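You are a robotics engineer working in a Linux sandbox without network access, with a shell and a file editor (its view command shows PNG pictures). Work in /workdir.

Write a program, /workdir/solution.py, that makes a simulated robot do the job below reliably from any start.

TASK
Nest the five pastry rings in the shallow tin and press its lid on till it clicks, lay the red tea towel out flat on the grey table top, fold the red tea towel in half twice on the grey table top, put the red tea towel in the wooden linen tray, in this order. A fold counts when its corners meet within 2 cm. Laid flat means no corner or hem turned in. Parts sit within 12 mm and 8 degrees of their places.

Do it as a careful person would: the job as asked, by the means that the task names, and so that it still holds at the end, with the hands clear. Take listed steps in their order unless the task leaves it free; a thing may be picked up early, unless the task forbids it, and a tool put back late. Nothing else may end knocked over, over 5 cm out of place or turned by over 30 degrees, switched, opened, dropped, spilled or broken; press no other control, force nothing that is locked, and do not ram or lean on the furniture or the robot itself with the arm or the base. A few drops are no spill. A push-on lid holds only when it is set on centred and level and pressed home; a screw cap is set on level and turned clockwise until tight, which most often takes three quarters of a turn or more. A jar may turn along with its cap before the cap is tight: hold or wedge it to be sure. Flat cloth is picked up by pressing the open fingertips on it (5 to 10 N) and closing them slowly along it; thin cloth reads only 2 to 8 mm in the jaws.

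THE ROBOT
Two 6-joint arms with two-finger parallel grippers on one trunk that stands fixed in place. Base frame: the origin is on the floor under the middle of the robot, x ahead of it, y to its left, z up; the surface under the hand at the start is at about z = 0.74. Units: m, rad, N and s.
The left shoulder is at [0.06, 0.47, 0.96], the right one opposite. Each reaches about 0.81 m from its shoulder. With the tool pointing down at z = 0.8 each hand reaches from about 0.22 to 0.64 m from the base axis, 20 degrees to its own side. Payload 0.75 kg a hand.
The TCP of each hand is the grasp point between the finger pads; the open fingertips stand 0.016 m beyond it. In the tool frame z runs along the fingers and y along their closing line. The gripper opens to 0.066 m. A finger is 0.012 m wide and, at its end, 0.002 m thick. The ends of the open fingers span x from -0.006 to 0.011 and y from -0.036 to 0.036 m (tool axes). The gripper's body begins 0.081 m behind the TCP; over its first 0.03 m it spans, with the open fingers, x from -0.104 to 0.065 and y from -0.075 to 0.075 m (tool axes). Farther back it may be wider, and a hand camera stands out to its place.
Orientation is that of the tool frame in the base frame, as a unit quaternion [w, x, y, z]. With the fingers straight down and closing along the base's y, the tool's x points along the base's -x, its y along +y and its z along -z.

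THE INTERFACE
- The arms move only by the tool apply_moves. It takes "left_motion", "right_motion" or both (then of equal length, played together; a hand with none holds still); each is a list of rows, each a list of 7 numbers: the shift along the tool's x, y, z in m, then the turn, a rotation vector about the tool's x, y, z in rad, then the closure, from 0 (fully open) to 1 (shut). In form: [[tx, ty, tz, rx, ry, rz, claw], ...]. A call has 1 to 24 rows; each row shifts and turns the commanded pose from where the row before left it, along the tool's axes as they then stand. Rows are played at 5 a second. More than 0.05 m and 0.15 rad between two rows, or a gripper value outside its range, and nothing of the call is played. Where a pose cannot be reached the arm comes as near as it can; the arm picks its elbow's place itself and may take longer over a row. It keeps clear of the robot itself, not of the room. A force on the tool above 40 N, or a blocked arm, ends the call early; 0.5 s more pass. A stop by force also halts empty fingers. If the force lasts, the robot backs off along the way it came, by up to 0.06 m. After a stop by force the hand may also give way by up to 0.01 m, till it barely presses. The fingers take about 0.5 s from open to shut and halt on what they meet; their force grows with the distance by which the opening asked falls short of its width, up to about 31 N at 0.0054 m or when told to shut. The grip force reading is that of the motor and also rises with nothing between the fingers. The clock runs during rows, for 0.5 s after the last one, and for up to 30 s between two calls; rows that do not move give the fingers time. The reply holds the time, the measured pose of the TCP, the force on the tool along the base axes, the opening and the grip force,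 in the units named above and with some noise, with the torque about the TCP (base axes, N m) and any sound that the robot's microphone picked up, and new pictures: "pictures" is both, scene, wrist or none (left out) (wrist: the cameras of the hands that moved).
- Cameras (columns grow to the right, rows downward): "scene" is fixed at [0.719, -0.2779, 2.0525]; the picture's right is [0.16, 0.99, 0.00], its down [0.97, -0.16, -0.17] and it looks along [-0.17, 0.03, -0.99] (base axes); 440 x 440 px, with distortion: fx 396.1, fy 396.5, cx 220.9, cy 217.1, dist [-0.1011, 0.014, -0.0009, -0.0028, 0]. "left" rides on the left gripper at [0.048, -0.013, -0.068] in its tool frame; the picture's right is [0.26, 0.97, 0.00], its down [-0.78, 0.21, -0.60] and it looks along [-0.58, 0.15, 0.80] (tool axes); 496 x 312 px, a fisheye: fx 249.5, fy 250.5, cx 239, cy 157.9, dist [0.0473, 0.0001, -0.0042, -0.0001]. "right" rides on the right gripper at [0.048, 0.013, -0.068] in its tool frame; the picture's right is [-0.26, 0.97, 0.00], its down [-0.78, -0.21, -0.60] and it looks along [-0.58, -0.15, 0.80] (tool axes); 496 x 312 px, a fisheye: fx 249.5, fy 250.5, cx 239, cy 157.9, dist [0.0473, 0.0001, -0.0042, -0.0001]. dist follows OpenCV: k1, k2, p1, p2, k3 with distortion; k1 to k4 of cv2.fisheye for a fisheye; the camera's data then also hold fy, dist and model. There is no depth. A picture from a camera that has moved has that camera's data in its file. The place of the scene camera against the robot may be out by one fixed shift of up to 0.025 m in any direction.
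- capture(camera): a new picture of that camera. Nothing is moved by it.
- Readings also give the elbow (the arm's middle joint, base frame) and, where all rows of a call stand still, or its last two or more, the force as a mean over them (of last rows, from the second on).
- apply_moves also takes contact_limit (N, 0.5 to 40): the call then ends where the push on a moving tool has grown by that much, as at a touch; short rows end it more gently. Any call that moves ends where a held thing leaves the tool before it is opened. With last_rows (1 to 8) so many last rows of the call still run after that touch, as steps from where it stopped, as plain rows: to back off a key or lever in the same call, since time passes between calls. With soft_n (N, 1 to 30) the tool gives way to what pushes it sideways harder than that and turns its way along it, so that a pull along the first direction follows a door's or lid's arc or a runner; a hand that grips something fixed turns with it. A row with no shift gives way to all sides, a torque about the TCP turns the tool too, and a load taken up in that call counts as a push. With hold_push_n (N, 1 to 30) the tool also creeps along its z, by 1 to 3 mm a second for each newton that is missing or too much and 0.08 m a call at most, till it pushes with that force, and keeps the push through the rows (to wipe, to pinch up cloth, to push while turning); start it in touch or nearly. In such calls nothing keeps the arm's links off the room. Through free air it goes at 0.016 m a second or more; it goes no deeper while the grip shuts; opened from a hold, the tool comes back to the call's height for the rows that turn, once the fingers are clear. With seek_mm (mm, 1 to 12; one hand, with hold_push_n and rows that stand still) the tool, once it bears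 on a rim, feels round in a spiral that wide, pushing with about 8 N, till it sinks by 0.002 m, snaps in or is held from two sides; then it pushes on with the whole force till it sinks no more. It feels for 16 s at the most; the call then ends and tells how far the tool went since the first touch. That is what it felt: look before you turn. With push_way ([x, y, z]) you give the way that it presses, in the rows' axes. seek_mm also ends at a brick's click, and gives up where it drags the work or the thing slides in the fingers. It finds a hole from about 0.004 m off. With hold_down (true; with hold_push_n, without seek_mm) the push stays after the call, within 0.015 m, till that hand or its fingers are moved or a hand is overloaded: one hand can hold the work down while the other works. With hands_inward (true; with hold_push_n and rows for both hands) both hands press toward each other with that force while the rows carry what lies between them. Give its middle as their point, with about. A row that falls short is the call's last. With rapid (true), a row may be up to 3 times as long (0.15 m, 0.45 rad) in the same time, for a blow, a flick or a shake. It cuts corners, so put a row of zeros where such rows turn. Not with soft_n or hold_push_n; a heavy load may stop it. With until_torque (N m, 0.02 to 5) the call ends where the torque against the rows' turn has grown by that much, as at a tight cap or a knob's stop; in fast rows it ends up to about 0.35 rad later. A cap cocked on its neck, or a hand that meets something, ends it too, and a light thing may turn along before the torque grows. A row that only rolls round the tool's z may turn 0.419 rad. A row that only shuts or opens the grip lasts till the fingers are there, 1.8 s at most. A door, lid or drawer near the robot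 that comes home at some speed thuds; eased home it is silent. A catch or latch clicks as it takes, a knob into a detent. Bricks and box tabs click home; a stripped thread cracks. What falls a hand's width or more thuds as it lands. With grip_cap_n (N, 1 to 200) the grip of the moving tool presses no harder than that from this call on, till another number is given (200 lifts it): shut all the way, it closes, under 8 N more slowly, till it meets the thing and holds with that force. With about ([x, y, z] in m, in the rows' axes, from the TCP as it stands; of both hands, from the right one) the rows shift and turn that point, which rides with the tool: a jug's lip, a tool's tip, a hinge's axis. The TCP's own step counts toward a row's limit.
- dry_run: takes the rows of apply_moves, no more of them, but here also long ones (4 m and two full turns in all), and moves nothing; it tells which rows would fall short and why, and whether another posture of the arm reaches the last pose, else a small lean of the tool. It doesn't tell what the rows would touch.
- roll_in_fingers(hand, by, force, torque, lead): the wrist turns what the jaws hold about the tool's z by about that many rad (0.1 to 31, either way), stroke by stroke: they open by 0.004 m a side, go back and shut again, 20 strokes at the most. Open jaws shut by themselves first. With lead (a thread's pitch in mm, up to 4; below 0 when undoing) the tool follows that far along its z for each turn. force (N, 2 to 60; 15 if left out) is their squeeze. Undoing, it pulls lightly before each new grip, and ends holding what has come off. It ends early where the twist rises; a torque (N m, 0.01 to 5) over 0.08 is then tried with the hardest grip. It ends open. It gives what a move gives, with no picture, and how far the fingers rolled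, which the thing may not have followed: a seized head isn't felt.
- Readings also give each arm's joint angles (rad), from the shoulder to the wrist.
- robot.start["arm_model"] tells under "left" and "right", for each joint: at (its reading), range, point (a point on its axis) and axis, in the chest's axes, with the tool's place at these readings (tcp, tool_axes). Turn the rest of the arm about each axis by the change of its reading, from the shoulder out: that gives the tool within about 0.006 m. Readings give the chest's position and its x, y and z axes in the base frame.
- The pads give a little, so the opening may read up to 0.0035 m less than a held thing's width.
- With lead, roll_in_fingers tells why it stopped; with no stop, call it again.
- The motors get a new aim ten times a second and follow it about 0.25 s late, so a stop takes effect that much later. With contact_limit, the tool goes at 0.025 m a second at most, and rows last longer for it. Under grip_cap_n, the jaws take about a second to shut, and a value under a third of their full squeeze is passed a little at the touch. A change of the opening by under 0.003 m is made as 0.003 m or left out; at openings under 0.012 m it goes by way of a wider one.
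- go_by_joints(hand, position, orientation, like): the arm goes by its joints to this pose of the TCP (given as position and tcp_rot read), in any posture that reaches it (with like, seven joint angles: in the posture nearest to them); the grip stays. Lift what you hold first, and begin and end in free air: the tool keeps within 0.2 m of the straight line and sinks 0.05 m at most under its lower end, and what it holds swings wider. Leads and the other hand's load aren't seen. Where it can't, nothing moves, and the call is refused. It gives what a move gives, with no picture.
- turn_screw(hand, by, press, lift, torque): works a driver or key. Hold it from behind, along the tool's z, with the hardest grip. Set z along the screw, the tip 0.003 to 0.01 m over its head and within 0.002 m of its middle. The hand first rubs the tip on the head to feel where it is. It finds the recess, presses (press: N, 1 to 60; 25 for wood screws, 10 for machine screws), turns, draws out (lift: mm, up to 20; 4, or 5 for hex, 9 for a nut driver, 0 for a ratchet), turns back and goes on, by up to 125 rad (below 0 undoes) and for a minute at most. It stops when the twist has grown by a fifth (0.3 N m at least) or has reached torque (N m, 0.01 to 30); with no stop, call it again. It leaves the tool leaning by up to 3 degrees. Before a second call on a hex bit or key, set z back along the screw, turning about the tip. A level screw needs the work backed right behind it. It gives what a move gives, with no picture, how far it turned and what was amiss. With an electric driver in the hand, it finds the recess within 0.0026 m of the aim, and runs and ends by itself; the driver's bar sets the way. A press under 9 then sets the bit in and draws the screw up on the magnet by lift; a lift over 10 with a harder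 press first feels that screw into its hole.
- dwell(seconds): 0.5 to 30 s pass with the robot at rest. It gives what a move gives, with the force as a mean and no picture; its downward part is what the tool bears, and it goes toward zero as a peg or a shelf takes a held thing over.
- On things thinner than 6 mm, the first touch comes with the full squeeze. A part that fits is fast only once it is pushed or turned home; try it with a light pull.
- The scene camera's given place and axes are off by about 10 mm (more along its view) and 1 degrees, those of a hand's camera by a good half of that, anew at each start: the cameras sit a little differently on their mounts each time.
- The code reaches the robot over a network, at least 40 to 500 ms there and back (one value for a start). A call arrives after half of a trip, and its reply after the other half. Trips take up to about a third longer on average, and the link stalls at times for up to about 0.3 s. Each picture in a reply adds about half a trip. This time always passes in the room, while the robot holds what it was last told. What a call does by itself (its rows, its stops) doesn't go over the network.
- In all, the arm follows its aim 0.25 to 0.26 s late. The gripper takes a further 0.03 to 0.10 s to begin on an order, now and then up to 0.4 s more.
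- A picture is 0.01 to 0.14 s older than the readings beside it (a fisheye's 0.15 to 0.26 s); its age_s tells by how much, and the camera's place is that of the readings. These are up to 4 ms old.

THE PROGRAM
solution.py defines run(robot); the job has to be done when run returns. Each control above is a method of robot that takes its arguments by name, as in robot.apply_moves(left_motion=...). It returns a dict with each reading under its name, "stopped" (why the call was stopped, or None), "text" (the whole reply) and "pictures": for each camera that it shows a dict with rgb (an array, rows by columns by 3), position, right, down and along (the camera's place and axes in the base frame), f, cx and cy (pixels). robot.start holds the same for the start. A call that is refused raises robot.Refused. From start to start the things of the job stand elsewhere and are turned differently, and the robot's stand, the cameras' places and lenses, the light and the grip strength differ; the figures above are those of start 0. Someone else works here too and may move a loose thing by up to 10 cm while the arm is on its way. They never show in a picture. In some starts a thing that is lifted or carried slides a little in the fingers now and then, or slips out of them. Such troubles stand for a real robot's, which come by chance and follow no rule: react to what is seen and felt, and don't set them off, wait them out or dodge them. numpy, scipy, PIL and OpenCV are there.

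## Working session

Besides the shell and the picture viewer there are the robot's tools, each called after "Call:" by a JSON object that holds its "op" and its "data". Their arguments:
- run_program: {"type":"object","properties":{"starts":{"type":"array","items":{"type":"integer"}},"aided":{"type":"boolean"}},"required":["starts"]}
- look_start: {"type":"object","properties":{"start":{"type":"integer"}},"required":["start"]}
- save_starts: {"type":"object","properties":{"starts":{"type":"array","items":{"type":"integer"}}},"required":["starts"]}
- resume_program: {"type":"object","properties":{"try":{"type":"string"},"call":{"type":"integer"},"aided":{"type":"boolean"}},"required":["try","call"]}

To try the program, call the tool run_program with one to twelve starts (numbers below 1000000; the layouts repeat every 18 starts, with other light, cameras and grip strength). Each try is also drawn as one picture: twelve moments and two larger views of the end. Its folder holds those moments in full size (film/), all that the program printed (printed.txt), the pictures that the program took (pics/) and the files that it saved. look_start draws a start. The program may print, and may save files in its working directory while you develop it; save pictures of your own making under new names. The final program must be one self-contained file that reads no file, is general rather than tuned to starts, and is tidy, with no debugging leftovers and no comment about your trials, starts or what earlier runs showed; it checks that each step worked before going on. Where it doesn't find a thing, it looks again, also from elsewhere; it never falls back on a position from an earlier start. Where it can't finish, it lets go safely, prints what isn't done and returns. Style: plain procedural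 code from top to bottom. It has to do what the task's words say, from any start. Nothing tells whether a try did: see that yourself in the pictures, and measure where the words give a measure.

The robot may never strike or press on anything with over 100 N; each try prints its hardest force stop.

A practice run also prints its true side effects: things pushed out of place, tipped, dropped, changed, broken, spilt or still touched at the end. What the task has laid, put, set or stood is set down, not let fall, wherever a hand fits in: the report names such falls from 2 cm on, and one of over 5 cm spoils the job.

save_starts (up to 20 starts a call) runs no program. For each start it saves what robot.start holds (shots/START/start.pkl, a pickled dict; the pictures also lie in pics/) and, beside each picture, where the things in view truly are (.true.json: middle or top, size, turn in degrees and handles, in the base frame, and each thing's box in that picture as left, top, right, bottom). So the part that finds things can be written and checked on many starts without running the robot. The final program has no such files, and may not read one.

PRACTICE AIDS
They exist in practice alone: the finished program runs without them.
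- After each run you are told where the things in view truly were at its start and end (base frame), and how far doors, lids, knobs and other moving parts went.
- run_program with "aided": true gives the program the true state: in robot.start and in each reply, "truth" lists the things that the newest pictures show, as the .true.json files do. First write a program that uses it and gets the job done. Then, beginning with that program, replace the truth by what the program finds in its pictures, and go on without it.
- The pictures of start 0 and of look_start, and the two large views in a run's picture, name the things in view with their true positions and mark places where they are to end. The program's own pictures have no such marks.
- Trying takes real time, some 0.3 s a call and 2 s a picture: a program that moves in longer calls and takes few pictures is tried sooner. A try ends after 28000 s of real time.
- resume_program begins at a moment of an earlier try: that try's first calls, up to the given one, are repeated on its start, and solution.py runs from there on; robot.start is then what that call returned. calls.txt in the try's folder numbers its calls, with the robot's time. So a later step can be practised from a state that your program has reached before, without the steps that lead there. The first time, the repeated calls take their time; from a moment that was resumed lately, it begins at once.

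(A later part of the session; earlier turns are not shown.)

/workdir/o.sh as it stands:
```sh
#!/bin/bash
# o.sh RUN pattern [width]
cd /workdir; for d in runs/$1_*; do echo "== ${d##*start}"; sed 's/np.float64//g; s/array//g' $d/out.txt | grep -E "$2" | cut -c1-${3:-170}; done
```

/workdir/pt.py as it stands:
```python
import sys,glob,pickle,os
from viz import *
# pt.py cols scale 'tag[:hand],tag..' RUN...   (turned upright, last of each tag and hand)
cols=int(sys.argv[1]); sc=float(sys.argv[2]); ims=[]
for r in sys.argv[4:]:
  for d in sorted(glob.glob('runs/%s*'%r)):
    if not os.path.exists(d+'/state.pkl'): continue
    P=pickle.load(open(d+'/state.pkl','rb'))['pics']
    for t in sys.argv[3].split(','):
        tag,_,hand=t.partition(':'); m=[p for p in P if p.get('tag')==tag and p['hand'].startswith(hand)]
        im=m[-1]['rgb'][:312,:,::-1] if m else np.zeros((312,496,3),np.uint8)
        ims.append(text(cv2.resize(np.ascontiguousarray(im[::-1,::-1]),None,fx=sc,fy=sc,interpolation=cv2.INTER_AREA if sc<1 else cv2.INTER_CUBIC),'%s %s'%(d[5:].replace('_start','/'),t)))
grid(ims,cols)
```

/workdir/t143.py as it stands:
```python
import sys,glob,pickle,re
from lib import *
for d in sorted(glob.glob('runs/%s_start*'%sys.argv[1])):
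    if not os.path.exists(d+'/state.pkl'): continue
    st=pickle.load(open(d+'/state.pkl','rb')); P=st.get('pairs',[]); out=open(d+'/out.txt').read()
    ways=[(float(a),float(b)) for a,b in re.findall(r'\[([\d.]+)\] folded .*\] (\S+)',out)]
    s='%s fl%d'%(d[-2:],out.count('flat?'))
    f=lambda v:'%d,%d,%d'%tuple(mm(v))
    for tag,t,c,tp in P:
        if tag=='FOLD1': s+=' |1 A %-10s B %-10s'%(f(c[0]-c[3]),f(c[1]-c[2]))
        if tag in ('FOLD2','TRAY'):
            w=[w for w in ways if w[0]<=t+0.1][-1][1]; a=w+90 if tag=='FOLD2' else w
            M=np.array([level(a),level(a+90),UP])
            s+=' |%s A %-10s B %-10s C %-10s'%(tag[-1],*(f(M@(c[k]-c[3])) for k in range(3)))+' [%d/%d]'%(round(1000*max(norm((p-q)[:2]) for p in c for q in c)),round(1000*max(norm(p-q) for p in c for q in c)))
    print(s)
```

Call:
{"op": "run_program", "data": {"starts": [73,36,38,39,43,44,45,46,47,49,61,72], "aided": true}}

```text
start 73: the program ran to its end; ended at 201 s after 93 calls; force stops 0; side effects: none; picture: runs/133_start73/film.png
truly, at the start (base frame, m): shallow tin middle [0.378, 0.142, 0.759], turned -90.0 degrees; purple pastry ring middle [0.481, 0.174, 0.767], turned -34.0 degrees; blue pastry ring middle [0.491, 0.275, 0.767], turned 20.0 degrees; green pastry ring middle [0.259, 0.188, 0.767], turned 95.0 degrees; yellow pastry ring middle [0.355, 0.245, 0.767], turned -156.0 degrees; red pastry ring middle [0.512, 0.09, 0.762], turned 91.0 degrees; deep tin lid middle [0.641, 0.168, 0.773], turned 68.0 degrees; red tea towel middle [0.437, -0.121, 0.757], its own corners [[0.315, -0.047, 0.77], [0.35, -0.241, 0.741], [0.578, -0.209, 0.755], [0.561, -0.054, 0.741]], 25% lying open; grey table top top [0.598, -0.123, 0.74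], turned -90.0 degrees; linen tray top [0.438, -0.451, 0.746], turned -74.0 degrees; pastry board middle [0.378, 0.187, 0.746], turned -90.0 degrees; wooden coaster middle [0.585, 0.177, 0.744], turned -87.0 degrees; blue washing tub middle [0.618, 0.392, 0.772], turned -90.0 degrees
truly, at the end (base frame, m): shallow tin middle [0.378, 0.142, 0.759], turned -90.0 degrees; purple pastry ring middle [0.481, 0.174, 0.767], turned -34.0 degrees; blue pastry ring middle [0.491, 0.275, 0.767], turned 20.0 degrees; green pastry ring middle [0.379, 0.144, 0.771], turned 104.0 degrees; yellow pastry ring middle [0.378, 0.144, 0.771], turned -165.0 degrees; red pastry ring middle [0.377, 0.144, 0.771], turned 68.0 degrees; deep tin lid middle [0.641, 0.168, 0.773], turned 68.0 degrees; red tea towel middle [0.437, -0.121, 0.757], its own corners [[0.315, -0.047, 0.77], [0.35, -0.241, 0.741], [0.578, -0.209, 0.755], [0.561, -0.054, 0.741]], 25% lying open; grey table top top [0.598, -0.123, 0.74], turned -90.0 degrees; linen tray top [0.438, -0.451, 0.746], turned -74.0 degrees; pastry board middle [0.378, 0.187, 0.746], turned -90.0 degrees; wooden coaster middle [0.585, 0.177, 0.744], turned -87.0 degrees; blue washing tub middle [0.618, 0.392, 0.772], turned -90.0 degrees; wooden linen tray middle [0.438, -0.451, 0.757], turned -74.0 degrees; candle leaflet middle [0.887, 0.107, 0.873], turned -90.0 degrees

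start 36: the program ran to its end; ended at 470 s after 262 calls; force stops 0; side effects: none; picture: runs/133_start36/film.png
truly, at the start (base frame, m): shallow tin middle [0.339, 0.064, 0.759], turned 12.0 degrees; purple pastry ring middle [0.43, 0.159, 0.767], turned 83.0 degrees; blue pastry ring middle [0.223, 0.054, 0.767], turned -85.0 degrees; green pastry ring middle [0.226, 0.109, 0.767], turned 100.0 degrees; yellow pastry ring middle [0.298, 0.187, 0.767], turned 65.0 degrees; red pastry ring middle [0.439, 0.094, 0.767], turned 114.0 degrees; deep tin lid middle [0.594, 0.084, 0.772], turned 84.0 degrees; red tea towel middle [0.387, -0.171, 0.757], its own corners [[0.265, -0.097, 0.77], [0.3, -0.291, 0.741], [0.528, -0.259, 0.755], [0.511, -0.104, 0.741]], 25% lying open; grey table top top [0.548, -0.173, 0.74], turned -90.0 degrees; linen tray top [0.399, -0.49, 0.746], turned -100.0 degrees; pastry board middle [0.311, 0.111, 0.746], turned -85.0 degrees; wooden linen tray middle [0.399, -0.49, 0.757], turned -100.0 degrees; wooden coaster middle [0.548, 0.128, 0.744], turned -83.0 degrees
truly, at the end (base frame, m): shallow tin middle [0.339, 0.064, 0.759], turned 12.0 degrees; purple pastry ring middle [0.43, 0.159, 0.767], turned 83.0 degrees; blue pastry ring middle [0.223, 0.054, 0.767], turned -85.0 degrees; green pastry ring middle [0.226, 0.109, 0.767], turned 100.0 degrees; yellow pastry ring middle [0.298, 0.187, 0.767], turned 65.0 degrees; red pastry ring middle [0.439, 0.094, 0.767], turned 114.0 degrees; deep tin lid middle [0.594, 0.084, 0.772], turned 84.0 degrees; red tea towel middle [0.398, -0.506, 0.751], its own corners [[0.522, -0.432, 0.75], [0.531, -0.434, 0.755], [0.532, -0.447, 0.753], [0.511, -0.428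, 0.747]], 26% lying open; grey table top top [0.548, -0.173, 0.74], turned -90.0 degrees; linen tray top [0.403, -0.484, 0.746], turned -92.0 degrees; pastry board middle [0.311, 0.111, 0.746], turned -85.0 degrees; wooden linen tray middle [0.403, -0.484, 0.757], turned -92.0 degrees; blue washing tub middle [0.536, 0.331, 0.772], turned -89.0 degrees; wooden coaster middle [0.548, 0.128, 0.744], turned -83.0 degrees

start 38: the program ran to its end; ended at 469 s after 256 calls; force stops 0; side effects: none; picture: runs/133_start38/film.png
truly, at the start (base frame, m): shallow tin middle [0.259, 0.143, 0.759], turned 101.0 degrees; purple pastry ring middle [0.431, 0.162, 0.767], turned -24.0 degrees; blue pastry ring middle [0.413, 0.212, 0.767], turned 146.0 degrees; green pastry ring middle [0.266, 0.226, 0.767], turned 68.0 degrees; yellow pastry ring middle [0.345, 0.186, 0.767], turned -91.0 degrees; red pastry ring middle [0.366, 0.052, 0.767], turned 147.0 degrees; deep tin lid middle [0.546, 0.066, 0.773], turned -76.0 degrees; red tea towel middle [0.387, -0.171, 0.757], its own corners [[0.265, -0.097, 0.77], [0.3, -0.291, 0.741], [0.528, -0.259, 0.755], [0.511, -0.104, 0.741]], 25% lying open; grey table top top [0.548, -0.173, 0.74], turned -90.0 degrees; linen tray top [0.385, -0.451, 0.746], turned -92.0 degrees; pastry board middle [0.339, 0.131, 0.746], turned -91.0 degrees; wooden coaster middle [0.554, 0.122, 0.744], turned -100.0 degrees; wooden linen tray middle [0.385, -0.451, 0.757], turned -92.0 degrees; blue washing tub middle [0.568, 0.342, 0.772], turned -90.0 degrees
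truly, at the end (base frame, m): shallow tin middle [0.259, 0.143, 0.759], turned 101.0 degrees; purple pastry ring middle [0.431, 0.162, 0.767], turned -24.0 degrees; blue pastry ring middle [0.413, 0.212, 0.767], turned 146.0 degrees; green pastry ring middle [0.266, 0.226, 0.767], turned 68.0 degrees; yellow pastry ring middle [0.345, 0.186, 0.767], turned -91.0 degrees; red pastry ring middle [0.377, 0.049, 0.767], turned 155.0 degrees; deep tin lid middle [0.546, 0.066, 0.773], turned -76.0 degrees; red tea towel middle [0.379, -0.452, 0.753], its own corners [[0.499, -0.382, 0.749], [0.504, -0.374, 0.753], [0.507, -0.385, 0.752], [0.503, -0.378, 0.747]], 25% lying open; grey table top top [0.548, -0.173, 0.74], turned -90.0 degrees; linen tray top [0.386, -0.443, 0.746], turned -91.0 degrees; pastry board middle [0.339, 0.131, 0.746], turned -91.0 degrees; wooden linen tray middle [0.386, -0.443, 0.757], turned -91.0 degrees; blue washing tub middle [0.568, 0.342, 0.772], turned -90.0 degrees; wooden coaster middle [0.554, 0.122, 0.744], turned -100.0 degrees

start 39: the program ran to its end; ended at 559 s after 272 calls; force stops 0; side effects: none; picture: runs/133_start39/film.png
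truly, at the start (base frame, m): shallow tin middle [0.328, 0.092, 0.759], turned -90.0 degrees; purple pastry ring middle [0.382, 0.162, 0.767], turned -27.0 degrees; blue pastry ring middle [0.212, 0.119, 0.767], turned -48.0 degrees; green pastry ring middle [0.258, 0.227, 0.767], turned -80.0 degrees; yellow pastry ring middle [0.219, 0.047, 0.767], turned -6.0 degrees; red pastry ring middle [0.341, 0.226, 0.767], turned 83.0 degrees; deep tin lid middle [0.55, 0.166, 0.773], turned -95.0 degrees; red tea towel middle [0.387, -0.171, 0.757], its own corners [[0.265, -0.097, 0.77], [0.3, -0.291, 0.741], [0.526, -0.248, 0.761], [0.511, -0.104, 0.741]], 24% lying open; grey table top top [0.548, -0.173, 0.74], turned -90.0 degrees; linen tray top [0.4, -0.418, 0.746], turned -78.0 degrees; pastry board middle [0.328, 0.137, 0.746], turned -90.0 degrees; wooden linen tray middle [0.4, -0.418, 0.757], turned -78.0 degrees; wooden coaster middle [0.588, 0.133, 0.744], turned -73.0 degrees; blue washing tub middle [0.568, 0.342, 0.772], turned -90.0 degrees
truly, at the end (base frame, m): shallow tin middle [0.328, 0.092, 0.759], turned -90.0 degrees; purple pastry ring middle [0.382, 0.162, 0.767], turned -27.0 degrees; blue pastry ring middle [0.212, 0.119, 0.767], turned -48.0 degrees; green pastry ring middle [0.258, 0.227, 0.767], turned -80.0 degrees; yellow pastry ring middle [0.201, 0.051, 0.764], turned -15.0 degrees; red pastry ring middle [0.341, 0.226, 0.767], turned 83.0 degrees; deep tin lid middle [0.55, 0.166, 0.773], turned -95.0 degrees; red tea towel middle [0.41, -0.414, 0.751], its own corners [[0.526, -0.323, 0.757], [0.52, -0.335, 0.756], [0.517, -0.336, 0.757], [0.523, -0.324, 0.747]], 25% lying open; grey table top top [0.548, -0.173, 0.74],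 turned -90.0 degrees; linen tray top [0.409, -0.417, 0.746], turned -87.0 degrees; pastry board middle [0.328, 0.137, 0.746], turned -90.0 degrees; wooden linen tray middle [0.409, -0.417, 0.757], turned -87.0 degrees; blue washing tub middle [0.568, 0.342, 0.772], turned -90.0 degrees; wooden coaster middle [0.588, 0.133, 0.744], turned -73.0 degrees

start 43: the program ran to its end; ended at 466 s after 245 calls; force stops 0; side effects: none; picture: runs/133_start43/film.png
truly, at the start (base frame, m): shallow tin middle [0.401, 0.094, 0.759], turned -3.0 degrees; purple pastry ring middle [0.465, 0.269, 0.767], turned 14.0 degrees; blue pastry ring middle [0.29, 0.167, 0.767], turned -96.0 degrees; green pastry ring middle [0.25, 0.262, 0.767], turned -18.0 degrees; yellow pastry ring middle [0.323, 0.269, 0.767], turned -131.0 degrees; red pastry ring middle [0.487, 0.156, 0.767], turned 73.0 degrees; deep tin lid middle [0.595, 0.187, 0.775], turned 37.0 degrees; red tea towel middle [0.437, -0.121, 0.757], its own corners [[0.315, -0.047, 0.77], [0.35, -0.241, 0.741], [0.578, -0.209, 0.755], [0.561, -0.054, 0.741]], 25% lying open; grey table top top [0.598, -0.123, 0.74], turned -90.0 degrees; linen tray top [0.422, -0.475, 0.746], turned -81.0 degrees; pastry board middle [0.378, 0.187, 0.746], turned -90.0 degrees; wooden linen tray middle [0.422, -0.475, 0.757], turned -81.0 degrees; wooden coaster middle [0.614, 0.172, 0.744], turned -68.0 degrees
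truly, at the end (base frame, m): shallow tin middle [0.401, 0.094, 0.759], turned -3.0 degrees; purple pastry ring middle [0.465, 0.269, 0.767], turned 14.0 degrees; blue pastry ring middle [0.29, 0.167, 0.767], turned -96.0 degrees; green pastry ring middle [0.25, 0.262, 0.767], turned -18.0 degrees; yellow pastry ring middle [0.323, 0.269, 0.767], turned -130.0 degrees; red pastry ring middle [0.487, 0.156, 0.767], turned 73.0 degrees; deep tin lid middle [0.595, 0.187, 0.775], turned 37.0 degrees; red tea towel middle [0.425, -0.469, 0.751], its own corners [[0.534, -0.374, 0.751], [0.525, -0.375, 0.763], [0.536, -0.379, 0.758], [0.531, -0.367, 0.747]], 26% lying open; grey table top top [0.598, -0.123, 0.74], turned -90.0 degrees; linen tray top [0.428, -0.473, 0.746], turned -87.0 degrees; pastry board middle [0.378, 0.187, 0.746], turned -90.0 degrees; wooden linen tray middle [0.428, -0.473, 0.757], turned -87.0 degrees; wooden coaster middle [0.614, 0.172, 0.744], turned -68.0 degrees; blue washing tub middle [0.632, 0.391, 0.772], turned -90.0 degrees

start 44: the program ran to its end; ended at 514 s after 252 calls; force stops 0; side effects: gingham is still touched; picture: runs/133_start44/film.png
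truly, at the start (base frame, m): shallow tin middle [0.366, 0.179, 0.759], turned -88.0 degrees; purple pastry ring middle [0.493, 0.307, 0.767], turned 92.0 degrees; blue pastry ring middle [0.278, 0.152, 0.767], turned 23.0 degrees; green pastry ring middle [0.437, 0.336, 0.762], turned 56.0 degrees; yellow pastry ring middle [0.27, 0.272, 0.767], turned -86.0 degrees; red pastry ring middle [0.499, 0.171, 0.767], turned -44.0 degrees; deep tin lid middle [0.632, 0.175, 0.773], turned -2.0 degrees; red tea towel middle [0.437, -0.071, 0.757], its own corners [[0.315, 0.003, 0.77], [0.35, -0.191, 0.741], [0.578, -0.159, 0.755], [0.561, -0.004, 0.741]], 25% lying open; grey table top top [0.598, -0.073, 0.74], turned -90.0 degrees; linen tray top [0.421, -0.427, 0.746], turned -108.0 degrees; pastry board middle [0.364, 0.224, 0.746], turned -88.0 degrees; wooden coaster middle [0.572, 0.179, 0.744], turned -100.0 degrees
truly, at the end (base frame, m): shallow tin middle [0.366, 0.179, 0.759], turned -88.0 degrees; purple pastry ring middle [0.493, 0.307, 0.767], turned 92.0 degrees; blue pastry ring middle [0.278, 0.152, 0.767], turned 23.0 degrees; green pastry ring middle [0.437, 0.336, 0.762], turned 56.0 degrees; yellow pastry ring middle [0.27, 0.272, 0.767], turned -86.0 degrees; red pastry ring middle [0.499, 0.171, 0.767], turned -44.0 degrees; deep tin lid middle [0.632, 0.175, 0.773], turned -2.0 degrees; red tea towel middle [0.404, -0.039, 0.747], its own corners [[0.531, 0.019, 0.746], [0.518, 0.019, 0.745], [0.533, 0.016, 0.755], [0.521, 0.028, 0.741]], 23% lying open; grey table top top [0.598, -0.073, 0.74], turned -90.0 degrees; linen tray top [0.421, -0.425, 0.746], turned -100.0 degrees; pastry board middle [0.364, 0.224, 0.746], turned -88.0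 degrees; wooden coaster middle [0.572, 0.179, 0.744], turned -100.0 degrees; wooden linen tray middle [0.421, -0.425, 0.757], turned -100.0 degrees

start 45: the program ran to its end; ended at 474 s after 256 calls; force stops 0; side effects: none; picture: runs/133_start45/film.png
truly, at the start (base frame, m): shallow tin middle [0.371, 0.085, 0.757], turned -116.0 degrees; purple pastry ring middle [0.408, 0.191, 0.767], turned 13.0 degrees; blue pastry ring middle [0.28, 0.094, 0.767], turned -166.0 degrees; green pastry ring middle [0.308, 0.259, 0.767], turned -14.0 degrees; yellow pastry ring middle [0.332, 0.179, 0.767], turned -163.0 degrees; red pastry ring middle [0.502, 0.132, 0.767], turned 20.0 degrees; deep tin lid middle [0.632, 0.151, 0.772], turned -173.0 degrees; red tea towel middle [0.437, -0.121, 0.757], its own corners [[0.315, -0.047, 0.77], [0.35, -0.241, 0.741], [0.578, -0.209, 0.755], [0.561, -0.054, 0.741]], 25% lying open; grey table top top [0.598, -0.123, 0.74], turned -90.0 degrees; linen tray top [0.411, -0.522, 0.746], turned -81.0 degrees; wooden linen tray middle [0.411, -0.522, 0.757], turned -81.0 degrees; pastry board middle [0.378, 0.187, 0.746], turned -90.0 degrees
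truly, at the end (base frame, m): shallow tin middle [0.371, 0.085, 0.757], turned -116.0 degrees; purple pastry ring middle [0.408, 0.191, 0.767], turned 13.0 degrees; blue pastry ring middle [0.28, 0.094, 0.767], turned -166.0 degrees; green pastry ring middle [0.308, 0.259, 0.767], turned -14.0 degrees; yellow pastry ring middle [0.332, 0.179, 0.767], turned -163.0 degrees; red pastry ring middle [0.502, 0.132, 0.767], turned 20.0 degrees; deep tin lid middle [0.632, 0.151, 0.772], turned -173.0 degrees; red tea towel middle [0.412, -0.508, 0.751], its own corners [[0.519, -0.411, 0.753], [0.509, -0.427, 0.751], [0.517, -0.416, 0.755], [0.525, -0.408, 0.747]], 26% lying open; grey table top top [0.598, -0.123, 0.74], turned -90.0 degrees; linen tray top [0.414, -0.517, 0.746], turned -83.0 degrees; pastry board middle [0.378, 0.187, 0.746], turned -90.0 degrees; wooden linen tray middle [0.414, -0.517, 0.757], turned -83.0 degrees; blue washing tub middle [0.586, 0.382, 0.772], turned -91.0 degrees

start 46: the program ran to its end; ended at 449 s after 252 calls; force stops 0; side effects: none; picture: runs/133_start46/film.png
truly, at the start (base frame, m): shallow tin middle [0.297, 0.083, 0.757], turned -64.0 degrees; purple pastry ring middle [0.306, 0.219, 0.767], turned -155.0 degrees; blue pastry ring middle [0.301, 0.168, 0.767], turned -133.0 degrees; green pastry ring middle [0.281, 0.278, 0.767], turned -109.0 degrees; yellow pastry ring middle [0.389, 0.269, 0.767], turned 112.0 degrees; red pastry ring middle [0.476, 0.136, 0.767], turned -92.0 degrees; deep tin lid middle [0.636, 0.139, 0.773], turned -176.0 degrees; red tea towel middle [0.437, -0.121, 0.757], its own corners [[0.315, -0.048, 0.77], [0.35, -0.241, 0.741], [0.578, -0.209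, 0.755], [0.561, -0.054, 0.741]], 25% lying open; grey table top top [0.598, -0.123, 0.74], turned -90.0 degrees; linen tray top [0.455, -0.428, 0.746], turned -114.0 degrees; pastry board middle [0.382, 0.183, 0.746], turned -92.0 degrees; wooden linen tray middle [0.455, -0.428, 0.757], turned -114.0 degrees
truly, at the end (base frame, m): shallow tin middle [0.297, 0.083, 0.757], turned -64.0 degrees; purple pastry ring middle [0.306, 0.219, 0.767], turned -155.0 degrees; blue pastry ring middle [0.301, 0.168, 0.767], turned -133.0 degrees; green pastry ring middle [0.281, 0.278, 0.767], turned -109.0 degrees; yellow pastry ring middle [0.389, 0.269, 0.767], turned 112.0 degrees; red pastry ring middle [0.476, 0.136, 0.767], turned -92.0 degrees; deep tin lid middle [0.636, 0.139, 0.773], turned -176.0 degrees; red tea towel middle [0.439, -0.431, 0.752], its own corners [[0.551, -0.374, 0.749], [0.558, -0.34, 0.755], [0.582, -0.358, 0.747], [0.561, -0.365, 0.747]], 28% lying open; grey table top top [0.598, -0.123, 0.74], turned -90.0 degrees; linen tray top [0.45, -0.425, 0.746], turned -98.0 degrees; pastry board middle [0.382, 0.183, 0.746], turned -92.0 degrees; wooden linen tray middle [0.45, -0.425, 0.757], turned -98.0 degrees; wooden coaster middle [0.61, 0.193, 0.744], turned -71.0 degrees; blue washing tub middle [0.645, 0.383, 0.772], turned -92.0 degrees

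start 47: the program ran to its end; ended at 473 s after 258 calls; force stops 0; side effects: none; picture: runs/133_start47/film.png
truly, at the start (base frame, m): shallow tin middle [0.332, 0.1, 0.759], turned 13.0 degrees; purple pastry ring middle [0.261, 0.174, 0.767], turned -63.0 degrees; blue pastry ring middle [0.249, 0.092, 0.767], turned -169.0 degrees; green pastry ring middle [0.375, 0.183, 0.767], turned -49.0 degrees; yellow pastry ring middle [0.377, 0.275, 0.762], turned -71.0 degrees; red pastry ring middle [0.484, 0.217, 0.767], turned 163.0 degrees; deep tin lid middle [0.629, 0.218, 0.771], turned -122.0 degrees; red tea towel middle [0.437, -0.121, 0.757], its own corners [[0.315, -0.047, 0.77], [0.35, -0.241, 0.741], [0.578, -0.209, 0.755], [0.561, -0.054, 0.741]], 25% lying open; grey table top top [0.598, -0.123, 0.74], turned -90.0 degrees; linen tray top [0.441, -0.479, 0.746], turned -88.0 degrees; pastry board middle [0.363, 0.165, 0.746], turned -92.0 degrees; wooden linen tray middle [0.441, -0.479, 0.757], turned -88.0 degrees; wooden coaster middle [0.583, 0.167, 0.744], turned -92.0 degrees
truly, at the end (base frame, m): shallow tin middle [0.332, 0.1, 0.759], turned 13.0 degrees; purple pastry ring middle [0.261, 0.174, 0.767], turned -63.0 degrees; blue pastry ring middle [0.249, 0.092, 0.767], turned -169.0 degrees; green pastry ring middle [0.375, 0.183, 0.767], turned -49.0 degrees; yellow pastry ring middle [0.377, 0.275, 0.762], turned -71.0 degrees; red pastry ring middle [0.484, 0.217, 0.767], turned 163.0 degrees; deep tin lid middle [0.629, 0.218, 0.771], turned -122.0 degrees; red tea towel middle [0.443, -0.488, 0.756], its own corners [[0.569, -0.407, 0.753], [0.42, -0.545, 0.749], [0.562, -0.399, 0.757], [0.566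, -0.404, 0.747]], 24% lying open; grey table top top [0.598, -0.123, 0.74], turned -90.0 degrees; linen tray top [0.442, -0.473, 0.746], turned -90.0 degrees; pastry board middle [0.363, 0.165, 0.746], turned -92.0 degrees; wooden linen tray middle [0.442, -0.473, 0.757], turned -90.0 degrees; wooden coaster middle [0.583, 0.167, 0.744], turned -92.0 degrees; blue washing tub middle [0.651, 0.38, 0.772], turned -91.0 degrees

start 49: the program ran to its end; ended at 503 s after 281 calls; force stops 0; side effects: none; picture: runs/133_start49/film.png
truly, at the start (base frame, m): shallow tin middle [0.378, 0.142, 0.759], turned -90.0 degrees; purple pastry ring middle [0.451, 0.268, 0.767], turned 160.0 degrees; blue pastry ring middle [0.286, 0.187, 0.767], turned -111.0 degrees; green pastry ring middle [0.247, 0.089, 0.762], turned 102.0 degrees; yellow pastry ring middle [0.368, 0.223, 0.767], turned 149.0 degrees; red pastry ring middle [0.498, 0.116, 0.767], turned -30.0 degrees; deep tin lid middle [0.548, 0.223, 0.771], turned 54.0 degrees; red tea towel middle [0.437, -0.121, 0.757], its own corners [[0.315, -0.047, 0.77], [0.35, -0.241, 0.741], [0.578, -0.209, 0.755], [0.561, -0.054, 0.741]], 25% lying open; grey table top top [0.598, -0.123, 0.74], turned -90.0 degrees; linen tray top [0.452, -0.434, 0.746], turned -78.0 degrees; pastry board middle [0.378, 0.187, 0.746], turned -90.0 degrees; wooden coaster middle [0.588, 0.167, 0.744], turned -90.0 degrees; blue washing tub middle [0.63, 0.388, 0.772], turned -91.0 degrees; wooden linen tray middle [0.452, -0.434, 0.757], turned -78.0 degrees
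truly, at the end (base frame, m): shallow tin middle [0.38, 0.148, 0.759], turned -92.0 degrees; purple pastry ring middle [0.456, 0.272, 0.767], turned 159.0 degrees; blue pastry ring middle [0.289, 0.195, 0.767], turned -113.0 degrees; green pastry ring middle [0.267, 0.087, 0.76], turned -179.0 degrees; yellow pastry ring middle [0.372, 0.229, 0.767], turned 148.0 degrees; red pastry ring middle [0.499, 0.119, 0.767], turned -32.0 degrees; deep tin lid middle [0.55, 0.224, 0.771], turned 54.0 degrees; red tea towel middle [0.454, -0.45, 0.753], its own corners [[0.559, -0.357, 0.755], [0.546, -0.352, 0.758], [0.558, -0.356, 0.757], [0.564, -0.358, 0.747]], 24% lying open; grey table top top [0.598, -0.123, 0.74], turned -90.0 degrees; linen tray top [0.458, -0.433, 0.746], turned -84.0 degrees; pastry board middle [0.381, 0.195, 0.746], turned -92.0 degrees; wooden linen tray middle [0.458, -0.433, 0.757], turned -84.0 degrees; wooden coaster middle [0.589, 0.166, 0.744], turned -90.0 degrees; blue washing tub middle [0.63, 0.388, 0.772], turned -91.0 degrees

start 61: the program ran to its end; ended at 462 s after 246 calls; force stops 0; side effects: none; picture: runs/133_start61/film.png
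truly, at the start (base frame, m): shallow tin middle [0.401, 0.094, 0.759], turned -3.0 degrees; purple pastry ring middle [0.465, 0.269, 0.767], turned 14.0 degrees; blue pastry ring middle [0.29, 0.167, 0.767], turned -96.0 degrees; green pastry ring middle [0.25, 0.262, 0.767], turned -18.0 degrees; yellow pastry ring middle [0.323, 0.269, 0.767], turned -131.0 degrees; red pastry ring middle [0.487, 0.156, 0.767], turned 73.0 degrees; deep tin lid middle [0.595, 0.187, 0.775], turned 37.0 degrees; red tea towel middle [0.437, -0.121, 0.757], its own corners [[0.315, -0.047, 0.77], [0.35, -0.241, 0.741], [0.578, -0.209, 0.755], [0.561, -0.054, 0.741]], 25% lying open; grey table top top [0.598, -0.123, 0.74], turned -90.0 degrees; linen tray top [0.422, -0.475, 0.746], turned -81.0 degrees; pastry board middle [0.378, 0.187, 0.746], turned -90.0 degrees; wooden linen tray middle [0.422, -0.475, 0.757], turned -81.0 degrees
truly, at the end (base frame, m): shallow tin middle [0.401, 0.094, 0.759], turned -3.0 degrees; purple pastry ring middle [0.465, 0.269, 0.767], turned 14.0 degrees; blue pastry ring middle [0.29, 0.167, 0.767], turned -96.0 degrees; green pastry ring middle [0.25, 0.262, 0.767], turned -18.0 degrees; yellow pastry ring middle [0.323, 0.269, 0.767], turned -131.0 degrees; red pastry ring middle [0.487, 0.156, 0.767], turned 73.0 degrees; deep tin lid middle [0.595, 0.187, 0.775], turned 37.0 degrees; red tea towel middle [0.427, -0.473, 0.751], its own corners [[0.542, -0.381, 0.751], [0.542, -0.376, 0.751], [0.541, -0.393, 0.756], [0.535, -0.378, 0.747]], 26% lying open; grey table top top [0.598, -0.123, 0.74], turned -90.0 degrees; linen tray top [0.429, -0.474, 0.746], turned -87.0 degrees; pastry board middle [0.378, 0.187, 0.746], turned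 -90.0 degrees; wooden linen tray middle [0.429, -0.474, 0.757], turned -87.0 degrees; wooden coaster middle [0.614, 0.172, 0.744], turned -68.0 degrees; blue washing tub middle [0.632, 0.391, 0.772], turned -90.0 degrees

start 72: the program ran to its end; ended at 511 s after 260 calls; force stops 0; side effects: none; picture: runs/133_start72/film.png
truly, at the start (base frame, m): shallow tin middle [0.339, 0.064, 0.759], turned 12.0 degrees; purple pastry ring middle [0.43, 0.159, 0.767], turned 83.0 degrees; blue pastry ring middle [0.223, 0.054, 0.767], turned -85.0 degrees; green pastry ring middle [0.226, 0.109, 0.767], turned 100.0 degrees; yellow pastry ring middle [0.298, 0.187, 0.767], turned 65.0 degrees; red pastry ring middle [0.439, 0.094, 0.767], turned 114.0 degrees; deep tin lid middle [0.594, 0.084, 0.772], turned 84.0 degrees; red tea towel middle [0.387, -0.171, 0.757], its own corners [[0.265, -0.097, 0.77], [0.3, -0.291, 0.741], [0.528, -0.259, 0.755], [0.511, -0.104, 0.741]], 25% lying open; grey table top top [0.548, -0.173, 0.74], turned -90.0 degrees; linen tray top [0.399, -0.49, 0.746], turned -100.0 degrees; pastry board middle [0.311, 0.111, 0.746], turned -85.0 degrees; wooden coaster middle [0.548, 0.128, 0.744], turned -83.0 degrees; wooden linen tray middle [0.399, -0.49, 0.757], turned -100.0 degrees; blue washing tub middle [0.536, 0.331, 0.772], turned -89.0 degrees
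truly, at the end (base frame, m): shallow tin middle [0.339, 0.064, 0.759], turned 12.0 degrees; purple pastry ring middle [0.43, 0.159, 0.767], turned 83.0 degrees; blue pastry ring middle [0.223, 0.054, 0.767], turned -85.0 degrees; green pastry ring middle [0.226, 0.109, 0.767], turned 100.0 degrees; yellow pastry ring middle [0.298, 0.187, 0.767], turned 65.0 degrees; red pastry ring middle [0.439, 0.094, 0.767], turned 114.0 degrees; deep tin lid middle [0.594, 0.084, 0.772], turned 84.0 degrees; red tea towel middle [0.393, -0.48, 0.751], its own corners [[0.516, -0.402, 0.752], [0.512, -0.398, 0.759], [0.51, -0.409, 0.755], [0.515, -0.4, 0.747]], 25% lying open; grey table top top [0.548, -0.173, 0.74], turned -90.0 degrees; linen tray top [0.399, -0.483, 0.746], turned -93.0 degrees; pastry board middle [0.311, 0.111, 0.746], turned -85.0 degrees; wooden linen tray middle [0.399, -0.483, 0.757], turned -93.0 degrees; blue washing tub middle [0.536, 0.331, 0.772], turned -89.0 degrees; wooden coaster middle [0.548, 0.128, 0.744], turned -83.0 degrees
```

```bash
cd /workdir; python3 t143.py 133; python3 t188.py 133; ./o.sh 133 'second look|in tray by|fell short|Error|Trouble' 150 | tr '\n' ' ' | sed 's/==/\n==/g'; echo; tail -22 runs/133_start44/out.txt | cut -c1-200; grep -E 'A-D' runs/133_start47/out.txt | tail -24 | cut -c1-150
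```

```text
36 fl1 |1 A 1,-15,18   B -5,18,-3   |2 A -2,-9,2    B -5,-17,7   C -5,-12,7   [18/19] |Y A -4,-11,3   B -5,-20,8   C -18,-22,6  [28/29]
38 fl1 |1 A -9,-7,17   B -13,19,15  |2 A 2,6,3      B 11,2,6     C 9,3,7      [11/12] |Y A -4,4,2     B 4,-1,6     C -7,-3,5    [11/11]
39 fl1 |1 A -9,0,13    B -23,16,2   |2 A 3,1,10     B 8,8,12     C 4,5,12     [11/17] |Y A 0,-3,10    B -10,5,9    C -10,8,10   [16/17]
43 fl1 |1 A -3,-11,13  B -9,22,-3   |2 A 0,-2,4     B -16,16,7   C 1,-3,6     [26/26] |Y A -7,-1,4    B -7,8,16    C -13,-2,11  [13/19]
44 fl1 |1 A -2,-13,20  B -16,9,15   |2 A -8,-12,6   B -11,1,5    C -12,-9,11  [16/19]
45 fl1 |1 A -13,-7,15  B -20,21,15  |2 A 6,6,3      B -6,16,4    C 9,3,5      [20/20] |Y A -2,6,6     B -16,19,4   C -6,9,8     [25/25]
46 fl1 |1 A -15,-2,16  B -26,12,1   |2 A 6,6,1      B 26,-5,5    C 21,-7,5    [26/26] |Y A -9,10,2    B 25,4,8     C 8,-21,0    [35/35]
47 fl1 |1 A -16,-6,26  B -15,12,3   |2 A -2,-8,6    B -141,158,6 C 5,-6,12    [220/220] |Y A -3,-3,6    B -130,156,2 C 5,4,10     [204/204]
49 fl1 |1 A -8,-3,16   B -14,12,1   |2 A 4,2,8      B 13,11,8    C 11,6,9     [17/19] |Y A 2,5,8      B 9,17,11    C 3,6,10     [19/22]
61 fl1 |1 A 0,-7,13    B -13,24,15  |2 A 0,-5,2     B 6,-7,1     C 2,-2,14    [9/14] |Y A -4,-6,4    B 1,-7,4     C -16,-3,9   [17/18]
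72 fl1 |1 A -11,-2,12  B -11,14,4   |2 A 1,1,3      B 4,0,9      C 3,0,10     [4/10] |Y A -2,-1,5    B 2,3,12     C -9,5,8     [11/13]
73 fl0
133 36 towel 414 -154 way 88 tray [ 406. -483.] yaw -3 turn -1 dx -6 gap 0.0037 shift ahead [ -2.  -2. -11.] lat [-1. -3. -7.]
133 38 towel 413 -119 way 95 tray [ 394. -441.] yaw -2 turn -7 dx -24 gap 0.0034 shift ahead [ -7.  -7. -14.] lat [-2. -2. -3.]
133 39 towel 418 -120 way 102 tray [ 412. -417.] yaw 3 turn -9 dx -14 gap 0.0112 shift ahead [ -2. -11. -12.] lat [-3. -3.  2.]
133 43 towel 412 -97 way 102 tray [ 439. -468.] yaw 4 turn -8 dx 15 gap 0.0109 shift ahead [ -7.   8. -12.] lat [ -1. -10.   2.]
133 45 towel 411 -108 way 101 tray [ 415. -513.] yaw 8 turn -3 dx -5 gap 0.0111 shift ahead [ -7.  -8. -12.] lat [-1.  3.  7.]
133 46 towel 411 -105 way 87 tray [ 451. -426.] yaw -8 turn -5 dx 41 gap 0.0126 shift ahead [-16.  -7.  -8.] lat [ 2.  4. -7.]
133 47 towel 413 -89 way 94 tray [ 448. -474.] yaw 0 turn -4 dx 25 gap 0.0125 shift ahead [ -3. -17.  -4.] lat [ 6.  9. 11.]
133 49 towel 413 -62 way 101 tray [ 451. -438.] yaw 6 turn -5 dx 31 gap 0.0035 shift ahead [-2. -4. -8.] lat [ 2.  4. -2.]
133 61 towel 418 -101 way 99 tray [ 442. -468.] yaw 4 turn -5 dx 16 gap 0.011 shift ahead [ -4.  -4. -17.] lat [-1. -0. -1.]
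133 72 towel 411 -151 way 88 tray [ 400. -483.] yaw -3 turn -1 dx -10 gap 0.0112 shift ahead [ -4.  -2. -10.] lat [-2.  3.  7.]

== 36 [309.1] second look [-1, 0, 0] [469.4] in tray by [8, 14, 19] 
== 38 [315.1] second look [-7, -1, 0] [468.9] in tray by [24, 30, 34] 
== 39 [374.3] second look [4, 0, 0] [558.8] in tray by [33, 38, 42] 
== 43 [305.3] second look [-4, 2, 0] [465.7] in tray by [29, 35, 39] 
== 44 [352.3] second look [2, 3, 0] [513.1] Error or short, z, lean in marks]     raise Trouble('a place is out of reach') <run_path>.Trouble: a place is out of reach 
== 45 [315.5] second look [2, 0, 0] [474.1] in tray by [32, 36, 40] 
== 46 [296.9] second look [-6, -2, 0] [448.9] in tray by [19, 28, 33] 
== 47 [309.1] second look [-4, 2, 0] [473.0] in tray by [30, 36, 42] 
== 49 [258.0] a move fell short: ['row 4 (row 4: the arm is stretched; short by 0.011 m and 0.0 rad)'] [344.8] second look [1, 1, 0] [482.6] a move fell short: stopped in row 6 (right hand): the held thing left the tool; the commanded pose is now the measured one [503.3] in tray by [18, 24, 29] 
== 61 [93.3] a move fell short: stopped in row 6 (right hand): the held thing left the tool; the commanded pose is now the measured one [302.6] second look [-3, 2, 0] [461.9] in tray by [32, 38, 40] 
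== 72 [335.9] second look [0, 0, 0] [510.4] in tray by [34, 39, 42] 
== 73 [201.2] Error lse {h: claw for h in goals}, **options)     if S['reading']['clock'] > S.get('limit', 1e9): raise RuntimeError('time limit') RuntimeError: time limit 
[453.8] folded 407 -47 [0.1847 0.2698] 85.60128784179688
[453.8] turned A-D [10, -9, 7] B-C [-11, 1, -9] C [523, 26, 755] D [515, 37, 741] top 0.777 open 0.27 spread 20
[453.8] spun A-D [10, -9, 7] B-C [-11, 1, -9] C [523, 26, 755] D [515, 37, 741] top 0.777 open 0.27 spread 20
[453.8] STACK spun A,B,C from D [[10, -9, 7], [-3, -10, 5], [8, -11, 14]] spread 20 xy 14
[453.8] MARK spun 453.8
[466.0] tray (array([ 0.412, -0.504,  0.775]), np.float64(-13.5))
[485.2] tray (array([ 0.424, -0.426,  0.775]), np.float64(-10.5))
[494.8] folded 407 -47 [0.1856 0.2689] 86.05481719970703
[513.1] scraped [3] [('right', 0.0038, 32.1)]
[513.1] gripped A-D [10, -9, 5] B-C [-15, 3, -10] C [533, 16, 755] D [521, 28, 741] top 0.777 open 0.23 spread 22
[513.1] STACK gripped A,B,C from D [[10, -9, 5], [-3, -9, 4], [12, -12, 14]] spread 22 xy 17
[513.1] MARK gripped 513.1
[513.1] Error or short, z, lean in marks]
            ~~~~~~~^^^^^^^^^^^^^^^^^^^^^^^^^^^^^^^^^^^^^^^^^^^^^^^^^^^^^^^^^^^^^^^^^^^^^^^^^^^^^^^^^^^^^^
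  File "solution.py", line 1514, in leaning
    return handiest(h, [(abs(more) / 20 + abs(yaw - yaws[0]) / 8, posed(point, R @ hand_axes(yaw, tilt + more)), [])
                        for more in range(-40, 50, 5) for yaw in yaws])
  File "solution.py", line 334, in handiest
    raise Trouble('a place is out of reach')
<run_path>.Trouble: a place is out of reach

[513.1] saved state at call 209 clock 513.1
[203.7] opened A-D [-18, -6, 26] B-C [-48, 47, 11] C [519, -284, 744] D [517, 64, 742] top 0.768 open 0.49 spread 348
[207.3] eased A-D [-17, -6, 27] B-C [-44, 40, 12] C [521, -289, 744] D [517, 64, 741] top 0.768 open 0.5 spread 353
[209.5] combed A-D [-15, -6, 26] B-C [-21, 11, -2] C [524, -289, 744] D [517, 64, 741] top 0.767 open 0.5 spread 353
[213.8] FOLD1 A-D [-16, -6, 26] B-C [-15, 12, 3] C [523, -289, 744] D [517, 64, 741] top 0.767 open 0.5 spread 353
[267.9] turned A-D [-1, -6, 12] B-C [9, 65, 15] C [289, -249, 744] D [631, -157, 741] top 0.771 open 0.48 spread 354
[272.4] fold 2 A-D [-1, -6, 12] B-C [9, 65, 15] C [289, -249, 744] D [631, -157, 741] top 0.771 open 0.48 spread 354
[299.0] scraped 2 A-D [-1, -5, 12] B-C [-15, 13, -27] C [310, -208, 795] D [628, -161, 741] top 0.795 open 0.46 spread 336
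[302.2] drawn in A-D [-1, -6, 12] B-C [47, 148, -140] C [246, -234, 893] D [477, -197, 741] top 0.893 open 0.35 spread 279
[305.4] half over A-D [-1, -6, 13] B-C [-40, 126, -114] C [336, -212, 864] D [477, -197, 741] top 0.864 open 0.29 spread 215
[309.1] hover A-D [-1, -6, 13] B-C [-134, 111, -69] C [431, -196, 814] D [478, -197, 741] top 0.814 open 0.24 spread 215
[312.5] over A-D [-1, -5, 13] B-C [-143, 103, -38] C [441, -187, 785] D [479, -196, 741] top 0.785 open 0.24 spread 215
[316.0] pinned A-D [0, -9, 2] B-C [-140, 106, -26] C [439, -190, 774] D [479, -196, 741] top 0.785 open 0.24 spread 217
[317.8] left open A-D [0, -9, 2] B-C [-141, 107, -26] C [439, -191, 774] D [479, -196, 741] top 0.782 open 0.25 spread 218
[320.4] left gone A-D [0, -9, 2] B-C [-140, 107, -26] C [439, -191, 774] D [479, -196, 741] top 0.779 open 0.25 spread 217
[320.4] down A-D [0, -9, 2] B-C [-140, 107, -26] C [439, -191, 774] D [479, -196, 741] top 0.779 open 0.25 spread 217
[322.4] opened A-D [1, -8, 2] B-C [-163, 119, -27] C [461, -202, 774] D [475, -201, 741] top 0.779 open 0.25 spread 218
[324.4] eased A-D [1, -8, 5] B-C [-179, 114, -20] C [477, -198, 767] D [476, -201, 741] top 0.779 open 0.25 spread 218
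[326.6] combed A-D [1, -8, 2] B-C [-185, 123, 0] C [483, -207, 747] D [476, -201, 741] top 0.779 open 0.25 spread 222
[331.8] FOLD2 A-D [0, -8, 6] B-C [-183, 122, -6] C [481, -206, 753] D [475, -201, 741] top 0.779 open 0.25 spread 220
[400.5] turned A-D [9, 0, 4] B-C [-147, -162, -3] C [524, -6, 749] D [517, -14, 741] top 0.775 open 0.25 spread 219
[400.5] spun A-D [9, 0, 4] B-C [-147, -162, -3] C [524, -6, 749] D [517, -14, 741] top 0.775 open 0.25 spread 219
[453.6] gripped A-D [9, 1, 6] B-C [-133, -143, 1] C [521, 3, 750] D [515, -6, 741] top 0.78 open 0.23 spread 195
[458.8] at wall A-D [10, -1, 3] B-C [-157, -85, 53] C [559, -212, 750] D [552, -220, 741] top 0.829 open 0.17 spread 187
[467.3] TRAY A-D [3, -3, 6] B-C [-142, -146, -8] C [562, -399, 757] D [566, -404, 747] top 0.785 open 0.24 spread 204
```

```bash
cd /workdir; python3 pt.py 6 0.6 'fold 2:right,half over fold 2:right,hover fold 2:right,over fold 2:right,after 2:right,tray:right' 133_start3 133_start4 133_start6 133_start72
```

```text
(no output)
```

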